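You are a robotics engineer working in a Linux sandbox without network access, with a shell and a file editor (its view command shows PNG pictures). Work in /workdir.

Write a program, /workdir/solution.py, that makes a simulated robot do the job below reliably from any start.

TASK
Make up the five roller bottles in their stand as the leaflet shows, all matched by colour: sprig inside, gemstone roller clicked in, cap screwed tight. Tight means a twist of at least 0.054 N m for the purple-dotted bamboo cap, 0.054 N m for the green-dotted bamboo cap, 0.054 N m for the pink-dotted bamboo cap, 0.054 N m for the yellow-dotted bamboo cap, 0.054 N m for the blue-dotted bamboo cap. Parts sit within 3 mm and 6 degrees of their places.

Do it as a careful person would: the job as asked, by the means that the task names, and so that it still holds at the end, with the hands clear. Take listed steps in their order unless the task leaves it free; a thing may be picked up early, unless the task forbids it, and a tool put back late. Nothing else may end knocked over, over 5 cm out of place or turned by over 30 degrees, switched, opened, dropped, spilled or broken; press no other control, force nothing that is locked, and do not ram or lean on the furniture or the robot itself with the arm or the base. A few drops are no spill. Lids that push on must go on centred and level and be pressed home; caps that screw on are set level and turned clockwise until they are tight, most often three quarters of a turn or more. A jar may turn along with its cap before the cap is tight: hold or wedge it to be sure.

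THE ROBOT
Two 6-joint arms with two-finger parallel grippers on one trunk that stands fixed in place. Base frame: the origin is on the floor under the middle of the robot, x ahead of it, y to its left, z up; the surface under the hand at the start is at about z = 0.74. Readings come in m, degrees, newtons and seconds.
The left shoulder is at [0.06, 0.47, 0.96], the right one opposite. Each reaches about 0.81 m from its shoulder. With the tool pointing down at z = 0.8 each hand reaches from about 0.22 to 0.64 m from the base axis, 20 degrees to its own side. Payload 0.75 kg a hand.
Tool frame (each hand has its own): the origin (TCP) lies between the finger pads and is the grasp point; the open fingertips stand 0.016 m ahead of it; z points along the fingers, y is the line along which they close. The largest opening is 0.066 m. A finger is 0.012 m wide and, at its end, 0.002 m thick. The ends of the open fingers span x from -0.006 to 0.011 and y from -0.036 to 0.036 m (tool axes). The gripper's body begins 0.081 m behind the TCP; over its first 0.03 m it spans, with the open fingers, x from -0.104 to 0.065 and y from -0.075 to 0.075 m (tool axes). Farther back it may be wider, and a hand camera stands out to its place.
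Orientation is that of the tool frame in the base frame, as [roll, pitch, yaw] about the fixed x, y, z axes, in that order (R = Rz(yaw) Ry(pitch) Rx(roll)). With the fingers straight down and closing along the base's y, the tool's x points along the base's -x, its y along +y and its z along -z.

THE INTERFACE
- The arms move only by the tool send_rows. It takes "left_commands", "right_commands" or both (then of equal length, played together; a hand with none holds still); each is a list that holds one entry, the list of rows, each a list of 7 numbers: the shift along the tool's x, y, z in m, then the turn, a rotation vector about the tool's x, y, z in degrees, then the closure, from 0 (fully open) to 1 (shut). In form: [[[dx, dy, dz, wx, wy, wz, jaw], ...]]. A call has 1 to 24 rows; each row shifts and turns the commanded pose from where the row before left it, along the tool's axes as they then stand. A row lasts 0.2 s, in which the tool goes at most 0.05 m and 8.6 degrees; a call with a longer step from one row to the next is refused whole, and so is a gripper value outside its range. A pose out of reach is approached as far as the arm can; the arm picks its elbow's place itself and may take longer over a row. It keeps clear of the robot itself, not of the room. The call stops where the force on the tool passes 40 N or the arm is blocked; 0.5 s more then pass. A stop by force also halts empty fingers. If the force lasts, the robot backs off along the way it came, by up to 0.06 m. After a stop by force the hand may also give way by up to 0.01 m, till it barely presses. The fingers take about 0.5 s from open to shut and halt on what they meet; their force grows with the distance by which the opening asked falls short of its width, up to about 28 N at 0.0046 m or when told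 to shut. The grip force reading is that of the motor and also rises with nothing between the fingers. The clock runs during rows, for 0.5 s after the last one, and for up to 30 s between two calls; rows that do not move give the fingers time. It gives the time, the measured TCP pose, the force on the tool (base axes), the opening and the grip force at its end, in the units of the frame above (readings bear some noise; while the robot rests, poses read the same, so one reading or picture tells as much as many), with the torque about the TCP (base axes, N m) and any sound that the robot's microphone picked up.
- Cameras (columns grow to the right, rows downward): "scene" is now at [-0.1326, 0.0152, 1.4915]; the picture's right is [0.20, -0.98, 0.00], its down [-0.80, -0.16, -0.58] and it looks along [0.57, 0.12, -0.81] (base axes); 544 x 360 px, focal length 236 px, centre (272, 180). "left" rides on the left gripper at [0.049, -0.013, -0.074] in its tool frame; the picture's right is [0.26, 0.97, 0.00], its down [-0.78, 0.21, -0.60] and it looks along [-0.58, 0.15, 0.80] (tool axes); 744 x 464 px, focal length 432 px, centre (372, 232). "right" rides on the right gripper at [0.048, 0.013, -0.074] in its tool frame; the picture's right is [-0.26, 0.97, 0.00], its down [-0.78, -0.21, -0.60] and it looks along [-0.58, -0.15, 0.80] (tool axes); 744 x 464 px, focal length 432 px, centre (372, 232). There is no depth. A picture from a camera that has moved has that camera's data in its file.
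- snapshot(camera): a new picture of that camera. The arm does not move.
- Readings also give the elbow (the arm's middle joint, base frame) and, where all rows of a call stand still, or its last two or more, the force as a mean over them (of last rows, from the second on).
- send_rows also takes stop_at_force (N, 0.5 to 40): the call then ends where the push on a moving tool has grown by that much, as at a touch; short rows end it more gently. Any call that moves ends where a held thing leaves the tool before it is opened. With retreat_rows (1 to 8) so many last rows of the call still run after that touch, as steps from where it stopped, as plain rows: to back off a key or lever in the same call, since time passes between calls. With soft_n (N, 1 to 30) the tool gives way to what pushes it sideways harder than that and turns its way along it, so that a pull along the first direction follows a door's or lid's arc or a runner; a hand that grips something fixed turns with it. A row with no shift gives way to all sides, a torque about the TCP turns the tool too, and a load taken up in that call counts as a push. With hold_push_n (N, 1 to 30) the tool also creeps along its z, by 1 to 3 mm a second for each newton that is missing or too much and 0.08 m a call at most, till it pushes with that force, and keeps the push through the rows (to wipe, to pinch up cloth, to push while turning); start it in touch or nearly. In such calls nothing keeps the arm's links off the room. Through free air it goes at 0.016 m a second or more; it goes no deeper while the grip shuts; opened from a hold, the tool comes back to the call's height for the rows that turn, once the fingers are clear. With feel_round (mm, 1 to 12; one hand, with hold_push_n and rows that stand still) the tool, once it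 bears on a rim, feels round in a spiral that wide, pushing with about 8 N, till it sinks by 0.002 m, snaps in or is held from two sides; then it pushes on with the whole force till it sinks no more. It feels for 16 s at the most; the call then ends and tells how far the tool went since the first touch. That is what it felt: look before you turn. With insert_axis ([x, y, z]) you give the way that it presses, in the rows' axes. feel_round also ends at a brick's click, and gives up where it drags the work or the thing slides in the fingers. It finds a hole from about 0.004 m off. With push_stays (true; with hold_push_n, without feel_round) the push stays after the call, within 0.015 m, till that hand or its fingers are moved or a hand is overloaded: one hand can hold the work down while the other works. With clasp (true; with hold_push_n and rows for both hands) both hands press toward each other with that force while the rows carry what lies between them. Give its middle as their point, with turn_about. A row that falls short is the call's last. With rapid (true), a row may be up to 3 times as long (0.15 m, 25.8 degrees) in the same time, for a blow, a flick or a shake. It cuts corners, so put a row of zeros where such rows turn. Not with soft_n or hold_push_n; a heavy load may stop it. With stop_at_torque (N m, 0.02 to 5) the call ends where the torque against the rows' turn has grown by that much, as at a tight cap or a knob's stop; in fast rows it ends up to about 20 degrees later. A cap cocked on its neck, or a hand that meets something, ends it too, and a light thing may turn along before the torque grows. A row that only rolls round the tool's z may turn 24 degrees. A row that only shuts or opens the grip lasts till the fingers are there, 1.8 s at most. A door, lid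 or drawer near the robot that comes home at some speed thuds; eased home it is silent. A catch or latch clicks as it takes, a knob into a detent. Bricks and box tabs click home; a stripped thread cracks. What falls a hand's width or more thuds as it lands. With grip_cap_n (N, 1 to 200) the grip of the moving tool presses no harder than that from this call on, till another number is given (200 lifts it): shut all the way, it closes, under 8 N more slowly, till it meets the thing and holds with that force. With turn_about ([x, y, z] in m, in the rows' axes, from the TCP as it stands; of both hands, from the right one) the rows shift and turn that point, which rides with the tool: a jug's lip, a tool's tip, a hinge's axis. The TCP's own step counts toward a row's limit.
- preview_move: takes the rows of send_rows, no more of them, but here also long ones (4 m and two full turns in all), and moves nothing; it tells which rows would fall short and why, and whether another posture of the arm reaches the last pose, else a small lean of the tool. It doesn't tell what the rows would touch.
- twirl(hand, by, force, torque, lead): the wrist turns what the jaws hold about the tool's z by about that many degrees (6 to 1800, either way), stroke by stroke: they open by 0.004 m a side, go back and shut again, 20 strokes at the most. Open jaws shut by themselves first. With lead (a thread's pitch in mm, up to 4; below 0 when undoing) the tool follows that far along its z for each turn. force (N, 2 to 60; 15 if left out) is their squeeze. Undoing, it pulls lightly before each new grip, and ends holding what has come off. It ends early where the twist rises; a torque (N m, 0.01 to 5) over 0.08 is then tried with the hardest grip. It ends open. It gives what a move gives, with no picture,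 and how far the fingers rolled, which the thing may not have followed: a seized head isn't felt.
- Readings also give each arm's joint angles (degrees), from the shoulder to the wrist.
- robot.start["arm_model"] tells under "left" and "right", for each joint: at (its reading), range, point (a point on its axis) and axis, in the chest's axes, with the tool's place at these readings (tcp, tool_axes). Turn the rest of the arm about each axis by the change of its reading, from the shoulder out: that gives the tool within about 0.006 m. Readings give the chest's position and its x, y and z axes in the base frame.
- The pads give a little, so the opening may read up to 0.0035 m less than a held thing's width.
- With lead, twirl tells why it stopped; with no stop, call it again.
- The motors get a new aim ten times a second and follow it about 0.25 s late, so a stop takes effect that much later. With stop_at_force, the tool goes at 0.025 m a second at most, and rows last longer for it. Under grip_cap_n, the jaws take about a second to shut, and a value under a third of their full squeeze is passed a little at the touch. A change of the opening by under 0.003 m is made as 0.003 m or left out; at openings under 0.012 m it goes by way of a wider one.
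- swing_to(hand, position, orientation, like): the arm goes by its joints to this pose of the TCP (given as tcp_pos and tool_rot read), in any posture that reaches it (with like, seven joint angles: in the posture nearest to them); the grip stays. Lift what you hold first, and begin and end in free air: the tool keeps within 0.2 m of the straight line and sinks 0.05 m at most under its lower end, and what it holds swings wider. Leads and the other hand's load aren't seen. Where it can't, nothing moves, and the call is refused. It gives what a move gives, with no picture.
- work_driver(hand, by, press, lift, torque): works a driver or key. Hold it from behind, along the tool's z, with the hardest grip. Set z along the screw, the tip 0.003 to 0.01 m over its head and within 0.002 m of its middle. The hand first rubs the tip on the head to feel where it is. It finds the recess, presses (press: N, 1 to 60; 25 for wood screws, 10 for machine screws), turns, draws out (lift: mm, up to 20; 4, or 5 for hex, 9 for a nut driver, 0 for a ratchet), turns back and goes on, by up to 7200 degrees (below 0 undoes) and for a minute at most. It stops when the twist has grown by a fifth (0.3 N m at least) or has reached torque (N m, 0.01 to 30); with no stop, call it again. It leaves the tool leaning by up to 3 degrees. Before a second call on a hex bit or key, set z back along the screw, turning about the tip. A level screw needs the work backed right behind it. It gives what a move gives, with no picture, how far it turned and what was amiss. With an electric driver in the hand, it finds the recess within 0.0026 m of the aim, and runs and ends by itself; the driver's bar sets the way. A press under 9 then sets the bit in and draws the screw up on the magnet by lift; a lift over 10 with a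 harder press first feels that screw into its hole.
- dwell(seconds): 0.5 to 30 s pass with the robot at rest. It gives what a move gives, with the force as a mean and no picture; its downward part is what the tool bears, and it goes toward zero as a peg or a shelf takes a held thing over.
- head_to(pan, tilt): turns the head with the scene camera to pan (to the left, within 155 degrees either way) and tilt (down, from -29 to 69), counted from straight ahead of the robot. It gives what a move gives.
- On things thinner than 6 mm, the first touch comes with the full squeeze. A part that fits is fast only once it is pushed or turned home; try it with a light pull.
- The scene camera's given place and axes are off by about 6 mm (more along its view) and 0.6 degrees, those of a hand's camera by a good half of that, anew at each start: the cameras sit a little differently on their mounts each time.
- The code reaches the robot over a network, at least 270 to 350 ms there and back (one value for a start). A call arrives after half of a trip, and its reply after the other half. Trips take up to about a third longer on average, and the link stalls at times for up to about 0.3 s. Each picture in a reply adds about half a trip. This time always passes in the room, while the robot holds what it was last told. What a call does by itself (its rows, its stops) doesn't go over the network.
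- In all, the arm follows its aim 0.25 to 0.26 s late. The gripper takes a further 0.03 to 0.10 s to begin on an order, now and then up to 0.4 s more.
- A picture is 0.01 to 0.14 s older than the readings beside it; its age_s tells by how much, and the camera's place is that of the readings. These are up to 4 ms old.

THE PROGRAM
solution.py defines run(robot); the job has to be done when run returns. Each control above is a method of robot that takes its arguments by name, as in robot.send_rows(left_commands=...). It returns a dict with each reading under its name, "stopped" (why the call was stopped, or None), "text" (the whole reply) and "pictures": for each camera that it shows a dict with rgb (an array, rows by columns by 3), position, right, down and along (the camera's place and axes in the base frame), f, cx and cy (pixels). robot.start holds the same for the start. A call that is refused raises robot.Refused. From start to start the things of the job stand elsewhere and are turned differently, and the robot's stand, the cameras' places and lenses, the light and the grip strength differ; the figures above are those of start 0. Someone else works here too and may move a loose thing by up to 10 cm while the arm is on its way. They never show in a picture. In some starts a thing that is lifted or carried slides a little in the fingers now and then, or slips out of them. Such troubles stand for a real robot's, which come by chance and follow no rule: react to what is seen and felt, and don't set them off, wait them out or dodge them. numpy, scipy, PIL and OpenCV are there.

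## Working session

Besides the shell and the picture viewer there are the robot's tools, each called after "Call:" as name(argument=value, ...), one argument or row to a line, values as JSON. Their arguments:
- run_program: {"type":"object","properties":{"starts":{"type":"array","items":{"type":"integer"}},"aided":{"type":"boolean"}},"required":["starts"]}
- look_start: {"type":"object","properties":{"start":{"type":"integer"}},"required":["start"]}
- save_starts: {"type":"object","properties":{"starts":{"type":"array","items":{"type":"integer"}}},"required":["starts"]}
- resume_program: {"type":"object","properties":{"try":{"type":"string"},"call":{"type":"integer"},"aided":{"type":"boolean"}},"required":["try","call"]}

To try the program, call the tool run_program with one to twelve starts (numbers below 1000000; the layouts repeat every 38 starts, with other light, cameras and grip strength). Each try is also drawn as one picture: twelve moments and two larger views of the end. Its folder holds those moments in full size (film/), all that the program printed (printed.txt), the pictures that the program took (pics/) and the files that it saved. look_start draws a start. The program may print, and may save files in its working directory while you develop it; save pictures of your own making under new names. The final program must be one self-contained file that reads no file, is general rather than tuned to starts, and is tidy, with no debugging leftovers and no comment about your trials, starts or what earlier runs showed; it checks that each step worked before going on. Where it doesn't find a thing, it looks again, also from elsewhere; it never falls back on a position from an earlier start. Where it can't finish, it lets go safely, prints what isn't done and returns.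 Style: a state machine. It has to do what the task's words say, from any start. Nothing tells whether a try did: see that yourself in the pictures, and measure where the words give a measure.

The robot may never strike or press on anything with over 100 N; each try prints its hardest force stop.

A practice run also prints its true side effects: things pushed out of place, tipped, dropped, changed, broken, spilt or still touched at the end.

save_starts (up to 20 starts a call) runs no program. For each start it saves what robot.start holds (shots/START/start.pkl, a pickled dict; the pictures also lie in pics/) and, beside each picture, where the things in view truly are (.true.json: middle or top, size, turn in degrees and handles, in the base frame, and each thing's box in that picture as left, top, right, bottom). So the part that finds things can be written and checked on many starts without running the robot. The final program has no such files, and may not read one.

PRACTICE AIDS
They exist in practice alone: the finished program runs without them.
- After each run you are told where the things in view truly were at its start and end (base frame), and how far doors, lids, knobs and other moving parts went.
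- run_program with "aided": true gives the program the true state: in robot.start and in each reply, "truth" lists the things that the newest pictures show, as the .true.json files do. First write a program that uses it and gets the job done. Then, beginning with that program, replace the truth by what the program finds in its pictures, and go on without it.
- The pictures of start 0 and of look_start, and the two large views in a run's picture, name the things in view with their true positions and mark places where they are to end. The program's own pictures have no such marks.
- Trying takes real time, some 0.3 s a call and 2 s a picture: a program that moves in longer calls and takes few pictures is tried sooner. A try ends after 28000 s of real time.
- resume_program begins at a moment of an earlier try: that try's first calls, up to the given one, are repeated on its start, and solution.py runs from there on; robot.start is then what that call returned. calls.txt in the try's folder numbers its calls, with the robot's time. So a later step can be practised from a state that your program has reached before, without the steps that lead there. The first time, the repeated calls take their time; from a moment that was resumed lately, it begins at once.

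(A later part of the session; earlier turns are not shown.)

```bash
cd /workdir; ls; wc -l src/*; cat b.sh; cat src/h_job.py
```

```text
b.sh
cal.pkl
deck.pkl
dev.py
kin0.py
mock.py
mont.py
mv.py
pics
plot.py
runs
sh.py
shots
solution.py
src
src_031
start0
stats_.py
sv.py
t1.py
t10.py
t11.py
t12.py
t13.py
t14.py
t15.py
t16.py
t17.py
t2.py
t20.py
t21.py
t22.py
t23.py
t24.py
t25.py
t26.py
t27.py
t28.py
t29.py
t3.py
t30.py
t31.py
t32.py
t33.py
t34.py
t35.py
t36.py
t37.py
t4.py
t40.py
t41.py
t42.py
t43.py
t44.py
t45.py
t46.py
t47.py
t48.py
t49.py
t5.py
t50.py
t51.py
t52.py
t53.py
t54.py
t6.py
t7.py
t8.py
t9.py
tg.py
two.sh
v
    99 src/a_kin.py
   254 src/b_board.py
   248 src/c_arm.py
    32 src/d_shape.py
   485 src/e_see.py
   326 src/f_plan.py
   255 src/g_move.py
   473 src/h_job.py
    48 src/x1.py
    24 src/x10.py
    11 src/x11.py
    28 src/x12.py
    18 src/x13.py
    26 src/x14.py
    26 src/x15.py
    16 src/x16.py
    29 src/x17.py
    26 src/x18.py
    44 src/x19.py
    67 src/x2.py
    22 src/x20.py
    25 src/x21.py
    27 src/x22.py
    39 src/x23.py
    34 src/x24.py
    33 src/x25.py
    39 src/x26.py
    35 src/x27.py
    38 src/x28.py
    38 src/x29.py
    46 src/x3.py
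     5 src/x30.py
    36 src/x4.py
    20 src/x5.py
    24 src/x6.py
    21 src/x7.py
    16 src/x8.py
    23 src/x9.py
   110 src/x_rig.py
    96 src/y_dev.py
  3262 total
#!/bin/bash
# dev build: b.sh [checkpoint]
cd /workdir; cat src/[a-h]_*.py src/y_dev.py > solution.py; if [ -n "$1" ]; then echo "RESUME='$1'" >> solution.py; else echo "RESUME=None" >> solution.py; fi
[ -n "$2" ] && cat $2 >> solution.py
python -m pyflakes solution.py 2>/dev/null | grep -v "redefinition\|unused" ; python -c "compile(open('solution.py').read(),'s','exec')"


# ---------------------------------------------------------------- the job

WORK_AREA = ((-0.21, -0.41), (0.23, 0.43))
ORDER = (BOTTLE, SPRIG, ROLLER, CAP)
LEAST_MATCH = {BOTTLE: 0.3, SPRIG: 0.22, ROLLER: 0.53, CAP: 0.42}
MOUTH = {BOTTLE: STAND_TOP, SPRIG: NECK_TOP, ROLLER: NECK_TOP, CAP: NECK_TOP + 0.014}
ENTERED = {BOTTLE: STAND_TOP - 0.003, SPRIG: NECK_TOP - 0.026, ROLLER: NECK_TOP - 0.0018, CAP: NECK_TOP - 0.003}
FEELING = {kind: [0 * UP] + [level(heading) * radius for heading in (36, 216, 126, 306) if radius]
           for kind, radius in ((BOTTLE, 0.002), (SPRIG, 0.002), (ROLLER, 0.0014), (CAP, 0.0015))}
CAP_HOME, THREAD_TURN = 0.082, 560.0
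MOST_FAILURES, MOST_TROUBLES = 8, 60

State = enum.Enum("State", "CALIBRATE SURVEY CHOOSE LOCATE PLAN PICK SET_DOWN INSERT PRESS VERIFY REGRIP SCREW TIGHTEN INSPECT RECOVER PARK REPORT DONE")


class Job:
    """The state machine: each state is the method of that name and returns the next state."""

    def __init__(self, robot):
        self.robot, self.world = robot, World()
        self.arms = [Arm(self, side) for side in ("left", "right")]
        self.arm = self.thing = self.held = self.way = self.picture = self.screwing = None
        self.fast, self.done, self.given_up = set(), set(), set()  # parts clicked or tight; parts seen finished; colours
        self.failures, self.shunned, self.troubles, self.surveys = collections.Counter(), [], 0, 0
        self.outdated, self.putting_back, self.clicked = True, False, False

    def run(self, state=State.CALIBRATE):
        while state is not State.DONE:
            dev(self, "state", state)
            try:
                state = getattr(self, state.name.lower())()
            except (Trouble, self.robot.Refused) as trouble:
                print(f"{state.name.lower()} ({self.thing}): {trouble}")
                dev(self, "trouble", trouble)
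                self.failures[str(self.thing)] += 1
                self.troubles += 1
                state = State.RECOVER if self.troubles < MOST_TROUBLES + 10 else State.REPORT

    # ------------------------------------------------------------ helpers

    @property
    def key(self):
        return self.thing.kind.name, self.thing.colour

    def call(self, name, **arguments):
        reply = getattr(self.robot, name)(**arguments)
        dev(self, "call", name, reply)
        if "clock" in reply:
            self.clicked |= re.search("heard:.*(snap|click)", reply["text"]) is not None
            for arm in self.arms:
                arm.read(reply)
        return reply

    def use(self, arm):
        """Makes this the working arm and sends the other out of the way."""
        for other in self.arms:
            if other is not arm and abs(other.q - PARKED).max() > 16:
                self.arm = other
                travel(other, self.world.room(), PARKED)
        self.arm = arm or self.arm

    def nearest_arm(self, point):
        return min(self.arms, key=lambda arm: np.linalg.norm(point - arm.cal.shoulder))

    def watch(self, target, wish, without=()):
        """A close picture of a target, by the working arm if that can see it well."""
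        room = self.world.room()
        for arm in sorted(self.arms, key=lambda arm: np.linalg.norm(target - arm.cal.shoulder) - 0.08 * (arm is self.arm)):
            q = viewpoint(arm, room, self.world.room(without), target, wish)
            if q is not None:
                self.use(arm)
                arm.open()
                travel(arm, room, q)
                return arm.look()
        raise Trouble("no place to look from")

    def seen_in_place(self, kind, colour):
        """Looks at a place in the stand, from up to three sides; the height of the part's foot, or None if it isn't there."""
        world, stand_seen = self.world, False
        for back in (-1, 0, 0.8), (-0.8, 0.6, 0.8), (-0.8, -0.6, 0.8):
            target = apply(world.stand, [HOLE_X, SLOT_Y[colour], 0.06])
            picture = self.watch(target, lambda way: 4 * np.linalg.norm(way - unit(back)), [(part.name, colour) for part in ORDER])
            stand, count = fit_stand(world.stand, [picture], fine=False)
            dev(self, "stand", stand, count)
            if count >= 2:
                world.stand, stand_seen = stand, True
                height = height_in_place(world.seat(BOTTLE, colour), kind, picture)
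                dev(self, "height", kind, colour, height)
                if height is not None:
                    return height
        if not stand_seen:
            self.outdated = True
            raise Trouble("the stand isn't where it was")
        return None

    def stand_shows(self, picture):
        """Whether a picture shows the stand, or a bottle in it, where it is thought to be."""
        world = self.world
        stand, count = fit_stand(world.stand, [picture], fine=False)
        if count and np.linalg.norm(stand[:3, 3] - world.stand[:3, 3]) < 0.003:
            return True
        for bottle in (world.in_stand(BOTTLE, colour) for colour in COLOURS if (BOTTLE.name, colour) in world.made):
            seen, match = still_there(bottle, [picture])
            if match > LEAST_MATCH[BOTTLE] and np.linalg.norm(seen.centre - bottle.centre) < 0.004:
                return True
        return False

    def holding(self, picture):
        """Whether the part is still in the fingers; the opening doesn't tell that of a sprig, but a picture does."""
        if self.held.kind is SPRIG:
            return in_hand(self.held, picture)[1] > 0.12
        return self.arm.width > self.way.pick.grasp.width - 0.006

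    def carry(self, goal, like):
        """Takes the held part over a pose, sees how it sits in the fingers, and gives the tool's pose for the goal."""
        arm = self.arm
        travel(arm, self.world.room(), arm.joints(moved(carrying(self.held, goal, like.T), 0.012 * UP), like.q), self.held)
        self.picture = arm.look()
        dev(self, "held")
        if not self.holding(self.picture):
            raise Trouble("it slipped out of the fingers")
        if self.held.kind in (ROLLER, CAP) and not self.way.pick.grasp.ends:
            held, match = in_hand(self.held, self.picture)
            if match > 0.3:
                self.held.centre += 0.75 * np.clip(held.centre - self.held.centre, -0.0016, 0.0016)
        return carrying(self.held, goal, like.T)

    def check_stand(self):
        """Makes sure, with a part held over it, that nobody has moved the stand."""
        arm = self.arm
        if not self.stand_shows(self.picture):
            q = arm.q
            arm.trace(column(arm, q, arm.T[2, 3] + 0.07))
            shows = self.stand_shows(arm.look())
            dev(self, "note", "second look at the stand", shows)
            if not shows and not self.failures[str(self.thing)]:
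                self.outdated = True
                raise Trouble("the stand isn't where it was")
            arm.trace([arm.q] + column(arm, q, arm.T[2, 3])[-2::-1])

    def entry(self, seat):
        """The pose in which a part comes to the mouth. A bottle finds its hole best leaning away from the arm."""
        arm, kind = self.arm, seat.kind
        outward, room = unit((seat.centre - arm.cal.shoulder) * [1, 1, 0]), self.world.room()
        for tilt in (9, 6, 3, 0) if kind is BOTTLE else (0,):
            axis = unit(UP + outward * np.tan(np.radians(tilt)))
            foot = np.r_[seat.centre[:2], MOUTH[kind]] - outward * 0.0013 * (tilt > 0)
            entry = Thing(kind, seat.colour, foot + axis * kind.length / 2, axis)
            T = carrying(self.held, entry, self.way.put.T)
            q = posture(arm, moved(T, 0.024 * UP))[1]
            if q is not None and q[2] > 32 and room.for_hand(arm, moved(T, -0.005 * UP), arm.width)[0] > 0.003:
                break
        return entry

    def note_in_stand(self):
        self.world.made[self.key] = self.world.seat(self.thing.kind, self.thing.colour).carried(inverse(self.world.stand))

    def approach(self, arm, opening, T, like):
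        """Brings an arm's open fingers to the waiting pose of a grasp."""
        self.use(arm)
        arm.open(opening)
        travel(arm, self.world.room(), arm.joints(backed(T), like))

    def let_go(self, gap, away):
        arm = self.arm
        arm.open(arm.width + 2 * gap)
        self.held = None
        arm.glide(0.012 * unit(away[:3, 3] - arm.T[:3, 3]))
        arm.trace(column(arm, arm.q, arm.T[2, 3] + 0.03))

    # ------------------------------------------------------------ states

    def calibrate(self):
        """Finds the work board with the head's camera, which gives the arms a first idea of where it lies."""
        for arm in self.arms:
            if not arm.swing(PARKED):
                raise Trouble("an arm can't get out of the head's view")
        for pan, tilt in (0, 50), (15, 55), (-15, 45), (0, 60):
            self.call("head_to", pan=pan, tilt=tilt)
            board, match = find_board(Picture(self.call("snapshot", camera="scene")["pictures"]["scene"]))
            dev(self, "board", board, match)
            if match > 0.4:
                for arm in self.arms:
                    arm.cal = Calibration(arm.side, board, arm.mount)
                return State.SURVEY
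        print("The work board doesn't show.")
        return State.REPORT

    def survey(self):
        """Looks the whole work area over, which also calibrates the arms, and notes where everything is."""
        world, pictures = self.world, []
        shift = level(100 * self.surveys) * 0.03 * (self.surveys > 0)
        self.surveys += 1
        for arm in sorted(self.arms, key=lambda arm: arm is not self.arm):
            self.use(arm)
            arm.open()
            taken = []
            for q in survey_postures(arm, shift):
                travel(arm, world.room(), q)
                taken.append(arm.look())
            if len(arm.cal.views) < 6:
                raise Trouble("too little of the board's grid showed")
            pictures += [arm.placed(picture) for picture in taken]
        world.leaflet = find_leaflet(pictures) or world.leaflet
        stand = find_stand(pictures, WORK_AREA)
        if stand is None:
            raise Trouble("the stand doesn't show")
        world.stand, world.loose, self.outdated = stand, [], False
        for kind in ORDER:
            missing = [colour for colour in COLOURS if (kind.name, colour) not in world.made]
            for thing, match in find_all(kind, missing, pictures, WORK_AREA, world.leaflet):
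                thing.colour = thing.colour or colour_of(thing, pictures)
                dev(self, "seen", thing, match)
                if match > LEAST_MATCH[kind]:
                    world.loose.append(thing)
        return State.CHOOSE

    def choose(self):
        """The leaflet's order: all bottles, all sprigs, all rollers, all caps; of each, the hardest to reach first."""
        world = self.world
        if self.troubles >= MOST_TROUBLES or self.surveys >= 3 * MOST_FAILURES:
            return State.PARK
        if self.outdated:
            return State.SURVEY
        for kind in ORDER:
            wanted = [colour for colour in COLOURS if (kind.name, colour) not in self.done]
            self.given_up |= {colour for colour in wanted if self.failures[f"{colour} {kind.name}"] >= MOST_FAILURES}
            wanted = [colour for colour in wanted if colour not in self.given_up]
            if not wanted:
                continue
            begun = [colour for colour in wanted if (kind.name, colour) in world.made]
            things = [thing for thing in world.loose if thing.kind is kind and thing.colour in wanted + [None]]
            things = [thing for thing in things if self.failures[str(thing)] < MOST_FAILURES]
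            if begun or not things:
                self.thing = world.seat(kind, (begun or wanted)[0])
                return State.VERIFY

            def reach(thing):
                seat = world.seat(kind, thing.colour).centre
                return np.linalg.norm(seat - (self.arms[0] if kind is BOTTLE else self.nearest_arm(seat)).cal.shoulder)

            self.thing = min(things, key=lambda thing: (self.failures[str(thing)], -reach(thing) if thing.colour else -9))
            return State.LOCATE
        return State.INSPECT

    def locate(self):
        """Takes a close look at the chosen part, and a second from elsewhere if it isn't just as expected."""
        old, kind = self.thing, self.thing.kind
        target = old.at(kind.length / 2 + kind.mark)
        best = unit(UP + 0.7 * old.axis) if old.colour is None else UP if old.lies else None
        self.picture = self.watch(target, lambda way: 4 * (abs(way[2] - 0.75) if best is None else np.linalg.norm(way - best)), [old])
        pictures = [self.picture]
        thing, match = still_there(old, pictures)
        thing.colour = thing.colour or colour_of(thing, pictures)
        dev(self, "seen", thing, match)
        if match < LEAST_MATCH[kind] or np.linalg.norm(thing.foot - old.foot) > 0.0025 or self.failures[str(old)]:
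            first = unit(self.picture.T[:3, 3] - target)
            pictures.append(self.watch(target, lambda way: 8 * abs(np.linalg.norm(way - first) - 0.7), [old]))
            others = [other for other in self.world.loose if other is not old]
            found = [refined(thing, pictures)] + search(kind, old.colour, pictures, (target[:2] - 0.04, target[:2] + 0.04), 3)
            found = [pair for pair in found if all(np.linalg.norm(pair[0].centre - other.centre) > 0.008 for other in others)]
            thing, match = max(found, key=lambda pair: pair[1], default=(thing, 0.0))
            thing.colour = colour_of(thing, pictures) or old.colour if kind in (ROLLER, CAP) else old.colour
            dev(self, "seen", thing, match)
        self.world.loose.remove(old)
        if match < LEAST_MATCH[kind]:
            self.failures[str(old)] += 1
            self.outdated = True
            return State.CHOOSE
        self.world.loose.append(thing)
        self.thing = thing
        return State.CHOOSE if thing.colour != old.colour else State.PLAN

    def plan(self):
        self.way = Planner(self.world, self.arms, self.thing, self.shunned).plan()
        dev(self, "plan", self.way)
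        if self.way is None:
            raise Trouble("there is no way to take it")
        return State.PICK

    def pick(self):
        """Looks once more from right before the part, takes it and lifts it."""
        pick, thing = self.way.pick, self.thing
        arm, grasp = pick.arm, pick.grasp
        self.approach(arm, pick.opening, pick.T, pick.q)
        picture = arm.look()
        if views_of(thing, [picture]):
            seen, match = still_there(thing, [picture])
            dev(self, "seen", seen, match)
            if match < 0.6 * LEAST_MATCH[thing.kind] and not self.failures[str(thing)]:
                raise Trouble("it isn't where it was")
            seen, match = still_there(thing, [picture, self.picture])
            dev(self, "seen", seen, match)
            if match > LEAST_MATCH[thing.kind]:
                thing.centre, thing.axis = seen.centre, seen.axis
        self.shunned.append((arm.side, pick.q))
        close_in(arm, grasp.on(thing, pick.spin), grasp.point)
        if thing.kind is SPRIG:
            arm.pinch(grasp.point)
        else:
            arm.shut()
        dev(self, "gripped")
        if not -0.0045 < arm.width - grasp.width < 0.003:
            raise Trouble("the fingers didn't get hold of it")
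        self.held, self.putting_back = between_pads(thing.carried(inverse(arm.T)), grasp), False
        self.world.loose.remove(thing)
        arm.glide(UP * (0.026 if thing.kind is SPRIG else 0.012))
        self.shunned.pop()
        return State.INSERT if self.way.final else State.SET_DOWN

    def set_down(self):
        """Lays the held part on the board, to take it another way."""
        arm, goal, put = self.arm, self.way.goal, self.way.put
        T = self.carry(Thing(goal.kind, goal.colour, goal.centre + 0.015 * UP, goal.axis), put)
        arm.line(moved(T, -0.006 * UP), 0.01)
        descend(arm, self.held.centre, goal.centre - 0.001 * UP, goal.centre[2] + 0.004, TOUCH)
        arm.relax()
        self.thing = Thing(goal.kind, goal.colour, np.r_[apply(arm.T, self.held.centre)[:2], goal.centre[2]], goal.axis)
        self.world.loose.append(self.thing)
        self.let_go((put.opening - put.grasp.width) / 2, backed(arm.T))
        self.failures[f"moving {self.thing}"] += 1
        if self.failures[f"moving {self.thing}"] > 3:
            self.failures[str(self.thing)] += 1
        return State.CHOOSE if self.putting_back or self.failures[f"moving {self.thing}"] > 3 else State.LOCATE

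    def insert(self):
        """Lowers the part into or onto its place, trying round about if it meets the rim."""
        arm, kind, colour = self.arm, self.thing.kind, self.thing.colour
        seat, self.clicked = self.world.seat(kind, colour), False
        entry = self.entry(seat)
        T = self.carry(entry.carried(moved(np.eye(4), 0.012 * UP)), self.way.put)
        self.check_stand()
        dev(self, "target", seat, entry)
        depth, limit, urge = {BOTTLE: (STAND_TOP - 0.005, 5.5, 3.0 * (entry.axis[2] > 0.9999)), SPRIG: (seat.foot[2], 4.5, 0.0),
                              ROLLER: (seat.foot[2] - 0.001, 4.5, 2.0), CAP: (seat.foot[2] - 0.001, 5.5, 3.0)}[kind]
        for offset in FEELING[kind]:
            arm.line(moved(T, offset), 0.006)
            height = descend(arm, self.held.foot, np.r_[entry.foot[:2], depth] + offset, MOUTH[kind], limit, urge)
            dev(self, "lowered", offset, height)
            if height < ENTERED[kind]:
                break
            arm.glide(entry.axis * (MOUTH[kind] + 0.012 - height))
        else:
            raise Trouble("it doesn't go in")
        if kind in (ROLLER, CAP):
            return State.PRESS
        if kind is BOTTLE:
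            arm.line(carrying(self.held, standing(kind, colour, seat.centre, 0.016), arm.T), 0.004)
            height = descend(arm, self.held.foot, seat.foot, STAND_TOP, 6.5, 3.0)
            dev(self, "lowered", offset, height)
            if height > HOLE_FLOOR + 0.008:
                raise Trouble("it doesn't go down")
        arm.relax()
        self.note_in_stand()
        self.let_go(0.003, moved(arm.T, UP))
        return State.VERIFY

    def press(self):
        """Presses a roller until it clicks, or a cap onto the start of its thread."""
        arm, kind, foot = self.arm, self.thing.kind, self.held.foot
        self.note_in_stand()
        self.held, q = None, arm.q
        for force in (4, 8, 11, 14, 17, 20, 24, 28) if kind is ROLLER else (3, 6):
            arm.press(q, foot, -force * UP)
            dev(self, "pressed", force, foot)
            if kind is ROLLER and self.clicked:
                self.fast.add(self.key)
                break
        arm.relax()
        self.let_go(0.003, moved(arm.T, UP))
        return State.VERIFY

    def verify(self):
        """Looks at the part in its place, and tells what is still to be done to it."""
        kind, key = self.thing.kind, self.key
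        height = self.seen_in_place(kind, self.thing.colour)
        if height is None and not (kind is ROLLER and key in self.fast):
            self.world.made.pop(key, None)
            self.fast.discard(key)
            self.failures[str(self.thing)] += 1
            self.outdated = True
            return State.CHOOSE
        self.note_in_stand()
        if kind is ROLLER and key not in self.fast:
            self.failures[str(self.thing)] += 1
            if height > FOOT_LEVEL[ROLLER.name] + 0.0004 or self.failures[str(self.thing)] < 3:
                return State.REGRIP if self.failures[str(self.thing)] < MOST_FAILURES else State.CHOOSE
        if kind is CAP and key in self.fast and height > CAP_HOME + 0.0015:
            self.fast.discard(key)
            raise Trouble("the cap hasn't gone down")
        if kind is CAP and key not in self.fast:
            return State.SCREW
        self.done.add(key)
        return State.CHOOSE

    def regrip(self):
        """Takes hold of a roller that sits in its neck but hasn't clicked, to press it again."""
        seat = self.world.seat(ROLLER, self.thing.colour)
        planner = Planner(self.world, self.arms, seat)
        holds = filter(None, (planner.fitting_hold(arm, grasp) for arm in self.arms for grasp in planner.fitting))
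        hold = min(holds, key=lambda hold: hold.cost, default=None)
        if hold is None:
            raise Trouble("there is no way to take it")
        self.approach(hold.arm, hold.opening, hold.T, hold.q)
        close_in(hold.arm, moved(hold.T, 0.001 * UP), hold.grasp.point)
        hold.arm.shut()
        self.held, self.clicked = seat.carried(inverse(hold.T)), False
        return State.PRESS

    def screw(self):
        """Runs a cap down its thread, stroke by stroke."""
        world, colour = self.world, self.thing.colour
        room = world.room(without=[(kind.name, colour) for kind in ORDER])
        cap = standing(CAP, colour, world.in_stand(BOTTLE, colour).centre, CAP_HOME + 0.002)
        screwing = self.screwing = max((Screwing(arm, room, cap) for arm in self.arms), key=lambda option: option.worth)
        dev(self, "stroke", screwing)
        if len(screwing.path) < 3:
            raise Trouble("there is no room to turn it")
        first = screwing.arm.cal.tool(screwing.path[0])
        self.approach(screwing.arm, screwing.grasp.width + 0.008, first, screwing.path[0])
        close_in(screwing.arm, first, screwing.grasp.point)
        left = THREAD_TURN
        while left > 0:
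            left -= max(screwing.plain_stroke(left), 20.0)
        return State.TIGHTEN

    def tighten(self):
        """Turns the cap on with its bottle wedged, toward either side by turns, till the twist has ended two strokes."""
        rises = 0
        for stroke, degrees in enumerate((11, 11, 12, 12, 13, 13)):
            rises += self.screwing.wedged_stroke(degrees, (-1) ** stroke)
            if rises == 2:
                self.fast.add(self.key)
                self.let_go(0.0, moved(self.arm.T, UP))
                return State.VERIFY
        raise Trouble("the cap doesn't get tight")

    def inspect(self):
        """A last look at every finished bottle."""
        for colour in COLOURS:
            self.thing = self.world.seat(CAP, colour)
            if self.key in self.done and (self.seen_in_place(CAP, colour) or 1.0) > CAP_HOME + 0.0015:
                self.done.discard(self.key)
                raise Trouble("the cap isn't as it was left")
        return State.PARK

    def recover(self):
        """Puts back what the hand still holds, and gets the hand clear."""
        arm = self.arm
        if arm is None:
            return State.CALIBRATE
        if self.held is not None and not self.putting_back and self.holding(arm.look()):
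            self.putting_back, self.way = True, self.way._replace(put=self.way.pick, goal=self.thing, final=False)
            return State.SET_DOWN
        self.outdated |= self.held is not None
        self.let_go(0.004, backed(arm.T))
        return State.CHOOSE

    def park(self):
        self.use(None)
        return State.REPORT

    def report(self):
        steps = {BOTTLE: "in the stand", SPRIG: "in its bottle", ROLLER: "clicked in", CAP: "screwed tight"}
        left = [f"the {colour} {kind.name} isn't {steps[kind]}" for kind in ORDER for colour in COLOURS if (kind.name, colour) not in self.done]
        print("Not done: " + "; ".join(left) + "." if left else "All five bottles are made up.")
        return State.DONE


def run(robot):
    Job(robot).run()
```

```bash
cd /workdir; cat src/g_move.py
```

```text
# ---------------------------------------------------------------- getting about and looking

PARKED = np.array([8.0, -25.0, 110.0, 0.0, 75.0, 0.0])
# Views of the left half of the work area: the spot (x, y), heading off the arm's own, tilt, distance and roll.
SURVEY = [(0.0, 0.1, 0, 25, 0.33, 0), (0.0, 0.25, 10, 20, 0.33, -20), (0.1, 0.3, 30, 30, 0.33, 0), (0.1, 0.12, -20, 30, 0.31, 30),
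          (-0.08, 0.0, 0, 15, 0.3, 60), (-0.1, 0.15, 0, 10, 0.28, -90), (-0.08, 0.33, 20, 10, 0.3, 90), (0.0, 0.2, 0, -5, 0.24, 150),
          (0.05, 0.36, 20, 20, 0.3, -60), (0.15, 0.2, 0, 25, 0.3, -10), (-0.03, 0.1, -50, 40, 0.26, 0), (-0.03, 0.2, 50, 35, 0.26, -40)]


def facing(arm, target, heading, tilt, distance, roll):
    """The tool pose whose camera looks at the target from that far, `tilt` degrees off straight down."""
    R = tool_axes(heading, tilt, roll + 90)
    return pose(R, target - R[:, 2] * distance) @ inverse(arm.cal.mount)


def survey_postures(arm, shift):
    sign = -MIRROR[arm.side]
    for x, y, heading, tilt, distance, roll in SURVEY:
        target = np.array([x, y * sign, 0.0]) + shift
        for ease in range(8):
            T = facing(arm, target, bearing(target - arm.cal.shoulder) + sign * heading * (1 - ease / 8), tilt + 4 * ease, distance, sign * roll)
            T[2, 3] = max(T[2, 3], 0.15)
            options = [q for q in arm.cal.joints(T) if (q > LOW + 8).all() and (q < HIGH - 8).all() and q[2] > 30 and q[4] > 10]
            if options:
                yield options[0]
                break


def viewpoint(arm, room, sights, target, wish):
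    """Joint angles for a close look at a target; wish(direction to the camera) gives a cost. None if there are none."""
    options = []
    for heading, tilt, distance, roll in itertools.product(range(0, 360, 24), (8, 22, 36, 50, 62), (0.19, 0.24, 0.3), (0, 90, 180, -90)):
        T = facing(arm, target, heading, tilt, distance, roll)
        cost, q = posture(arm, T)
        if q is not None:
            back = -(T @ arm.cal.mount)[:3, 2]
            options.append(Hold(0.3 * cost + 15 * distance + wish(back) + abs(q - arm.q).max() / 120, arm, None, back, T, q, distance))

    def check(hold):
        if min(room.for_hand(arm, hold.T, OPENING)) > 0.02:
            blocked = sights.gaps(target + hold.spin * np.linspace(0.025, hold.opening, 24)[:, None]).min() < 0.008
            return hold._replace(cost=hold.cost + 4 * blocked)

    return next((hold.q for hold in cheapest(options, check)), None)


def column(arm, q, height):
    """Joint angles that lift the tool to a height, drawn toward the shoulder as far as the reach demands."""
    T, path, drawn = arm.cal.tool(q), [q], 0.0
    inward, rise = unit((arm.cal.shoulder - T[:3, 3]) * [1, 1, 0]), height - T[2, 3]
    for lift in np.linspace(0, rise, int(np.ceil(max(rise, 0) / 0.025)) + 1)[1:]:
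        while not (options := [p for p in arm.cal.joints(moved(T, lift * UP + drawn * inward)) if p[2] > min(q[2] - 3, 36)]):
            drawn += 0.004
            if drawn > 0.4:
                raise Trouble("out of reach")
        path.append(min(options, key=lambda p: abs(p - path[-1]).max()))
    return path


def joint_line(arm, a, b):
    n = int(np.ceil(max(abs(b - a).max() / 6, np.linalg.norm(arm.cal.tool(a)[:3, 3] - arm.cal.tool(b)[:3, 3]) / 0.03, 1)))
    return list(np.linspace(a, b, n + 1))


def crossing(arm, a, b):
    """Legs from one set of joint angles to another; a wrist that bends through straight does so on a leg of its own."""
    stops = [a, b]
    if a[4] * b[4] < 0:
        straight = a + (b - a) * a[4] / (a[4] - b[4])
        stops[1:1] = [straight + np.eye(6)[4] * 14 * np.sign(end[4]) for end in (a, b)]
    return [joint_line(arm, *ends) for ends in zip(stops, stops[1:])]


def free_way(arm, room, goal, held):
    """Legs up, across and down to the goal's joint angles that keep the hand and its load clear."""
    def space(q):
        if (q < LOW + 1).any() or (q > HIGH - 1).any():
            return -1.0
        T = arm.cal.tool(q)
        gaps = list(room.for_hand(arm, T, arm.width))
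        if held is not None:
            points = held.carried(T).points()[::3]
            gaps += [room.gaps(points).min(), (points[:, 2] - ground(points)).min()]
        return min(gaps)

    best = (-np.inf, None)
    for height in (-1.0, 0.05, 0.08, 0.11, 0.14, 0.17, 0.2, 0.24, 0.28, 0.33):
        up, down = column(arm, arm.q, height), column(arm, goal, height)
        across = crossing(arm, up[-1], down[-1])
        spare = [space(q) - (0.016 if len(across) == 1 else 0.03) for leg in across for q in leg]
        for leg in up, down:
            spare += [space(q) - min(0.003, space(leg[0]) - 0.001) for q in leg[1:]]
        best = max(best, (min(spare), [up, *across, down[::-1]]), key=lambda option: option[0])
        if best[0] > 0:
            break
    if best[0] < -0.016:
        raise Trouble("there is no free way")
    return [leg for leg in best[1] if len(leg) > 1]


def travel(arm, room, goal, held=None):
    """Goes to the goal's joint angles, finding a new way if the arm settles in another posture than meant."""
    for attempt in range(3):
        if attempt == 2:
            arm.trace([arm.q] + column(arm, arm.q, 0.28))
            arm.swing(column(arm, goal, 0.28)[-1])
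        for leg in free_way(arm, room, goal, held):
            arm.trace([arm.q] + leg[1:])
            if abs(arm.q - leg[-1]).max() > 15:
                dev(arm.rig, "astray", arm, leg)
                break
        else:
            return
    raise Trouble("the arm didn't get where it was sent")


def carrying(held, goal, like):
    """The tool pose, as near as may be to the given one, that puts a held part in the goal pose."""
    now = like[:3, :3] @ held.axis
    R = turn(np.cross(now, goal.axis), np.degrees(np.arccos(np.clip(now @ goal.axis, -1, 1)))) @ like[:3, :3]
    return pose(R, goal.centre - R @ held.centre)


def between_pads(held, grasp):
    """A part (tool axes) as the closing pads centre and align it."""
    flat = np.array([1.0, 0.0, 1.0])
    return Thing(held.kind, held.colour, held.centre * flat, held.axis * (1 - flat if grasp.ends else flat))


def close_in(arm, T, point):
    """Brings the open fingers from the waiting pose round a part."""
    near = blend(T, backed(T), 0.4)
    arm.line(near, 0.012)
    arm.place(point, apply(near, point), 0.001, 0.002, 4)
    arm.glide(apply(T, point) + 0.002 * UP - apply(arm.T, point))
    arm.place(point, apply(T, point), 0.0007, 0.0006)
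    if np.linalg.norm(apply(arm.T, point) - apply(T, point)) > 0.003:
        raise Trouble("the fingers didn't get round the part")


def descend(arm, point, goal, mouth, limit, urge=0.0):
    """Lowers a point of the tool to a goal or till it bears with the limit force, steering it while it is above the mouth.

    Once it touches, the push grows by `urge` a step, if that is given. Returns the height reached."""
    waits = 0
    for _ in range(40):
        now = apply(arm.T, point)
        miss, above = (goal - now) * [1, 1, 0], now[2] - mouth
        dev(arm.rig, "descend", now - goal, above)
        if now[2] < goal[2] + 0.0008 or arm.force[2] > limit:
            break
        if arm.force[2] > TOUCH and urge:
            arm.bear(point, urge)
            continue
        if above > 0.0045:
            step = min(above - 0.003, 0.007)
        elif above > 0.0012 and np.linalg.norm(miss) > 0.0006 and waits < 5:
            step, waits = 0.0003, waits + 1
        else:
            step = 0.0015 if above > -0.002 else 0.003
        arm.glide(0.9 * miss * (above > 0.0005) - step * UP, slack=0.0005)
    return now[2]


# ---------------------------------------------------------------- turning a cap

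class Screwing:
    """The strokes that an arm can give a cap: its grasp and the joint angles of the longest clockwise turn."""

    PUSH, TWIST = 5.0, 0.1  # N down on the cap; N m at which a stroke ends, well over what counts as tight

    def __init__(self, arm, room, cap):
        self.arm, self.room, self.cap = arm, room, cap
        self.worth, self.grasp, self.path = 0.0, None, []
        for lean, roll in (0, 0), (14, 180), (14, 0), (26, 180), (26, 0), (38, 180), (38, 0), (48, 180):
            grasp, run, span = Grasp(CAP, lean, roll, 0.019), [], 360 if lean == 0 else 144
            for spin in bearing(cap.centre - arm.cal.shoulder) + np.arange(span, -span - 1, -8):
                T = grasp.on(cap, spin)
                q = posture(arm, T)[1]
                fits = q is not None and q[2] > 36 and q[4] > 20 and abs(q[5]) < 160 and room.for_hand(arm, T, grasp.width + 0.008)[0] > 0.003
                run = (run if run and abs(q - run[-1]).max() < 25 else []) + [q] if fits else []
                for n in range(1, min(len(run), 24) + 1):
                    stretch = max(0, 48 - min(q[2] for q in run[-n:]))
                    worth = n * (1 - lean / 150) * (1 - stretch / 18)
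                    if worth > self.worth:
                        self.worth, self.grasp, self.path = worth, grasp, run[-n:]

    def grip_at(self, index):
        """Winds the open fingers round the cap to that point of the stroke, and shuts them."""
        arm, point = self.arm, self.grasp.point
        now = int(np.argmin([abs(q - arm.q).max() for q in self.path]))
        arm.trace([arm.q] + [self.path[i] for i in np.linspace(now, index, abs(index - now) + 1).round().astype(int)])
        arm.place(point, apply(arm.cal.tool(self.path[index]), point), 0.0008, 0.0015, 4)
        arm.shut()
        if abs(arm.width - self.grasp.width) > 0.004:
            raise Trouble("the fingers closed on something else")

    def turn_through(self, path, push):
        """Turns the held cap while pressing on it; tells how far it went and whether the twist ended that."""
        arm, start = self.arm, self.arm.T
        stopped = arm.trace(path, self.grasp.point, -push * UP, stop_at_torque=self.TWIST, expected="torque")["stopped"]
        angle = (60 - rotvec(arm.T[:3, :3] @ start[:3, :3].T)[2]) % 360 - 60
        dev(arm.rig, "turned", angle, stopped, self.grasp.point)
        return angle, bool(stopped)

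    def release(self):
        self.arm.relax()
        self.arm.open(self.grasp.width + 0.008)

    def plain_stroke(self, most):
        """Turns the cap by up to that many degrees and tells how many it were."""
        self.grip_at(0)
        self.arm.press(self.arm.q, self.grasp.point, -self.PUSH * UP)
        angle, _ = self.turn_through(self.path[:3 + int(most / 8)], self.PUSH)
        self.release()
        return angle

    def tipping(self, way, degrees):
        """The move that tips the bottle in its hole toward a level direction."""
        return about(np.r_[self.cap.centre[:2], (HOLE_FLOOR + STAND_TOP) / 2], turn(np.cross(UP, way), degrees))

    def wedge(self, degrees, side):
        """Where in the stroke, and which way along the pads' line of closing, the bottle is best tipped."""
        arm, n, best = self.arm, min(len(self.path), 7), (np.inf, None, None)
        for first, sign in itertools.product(range(len(self.path) - n + 1), (1, -1)):
            poses = [arm.cal.tool(q) for q in self.path[first:first + n]]
            way = unit(sign * poses[n // 2][:3, 1] * [1, 1, 0])
            poses = [self.tipping(way, degrees) @ T for T in poses[::max(n // 2, 1)]]
            space = min(self.room.for_hand(arm, T, self.grasp.width)[0] for T in poses)
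            postures = [posture(arm, T) for T in poses]
            if space > 0.002 and all(q is not None and q[4] > 12 for _, q in postures):
                cost = max(cost for cost, _ in postures) + side * way[0] - 100 * min(space, 0.008)
                best = min(best, (cost, first, way), key=lambda option: option[0])
        if best[1] is None:
            raise Trouble("there is no room to wedge the bottle")
        return best[1], best[2], 8 * (n - 1)

    def wedged_stroke(self, degrees, side):
        """Tips the bottle till it binds in its hole and can't turn along, then turns the cap; True if it got tight."""
        arm, point = self.arm, self.grasp.point
        first, way, sweep = self.wedge(degrees, side)
        self.grip_at(first)
        start = arm.T

        def joints(tip, angle):
            return arm.joints(self.tipping(way, tip) @ about(self.cap.centre, rot_z(-angle)) @ start)

        arm.trace([arm.q] + [joints(degrees * k / 3, 0) for k in (1, 2, 3)], point, -8 * UP, rest=2)
        dev(arm.rig, "tipped", degrees, way)
        angle, tight = self.turn_through([joints(degrees, angle) for angle in range(0, sweep + 1, 4)], 8)
        arm.trace([arm.q, joints(degrees / 2, angle), joints(0, angle)], point, -2 * UP)
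        self.release()
        return tight
```

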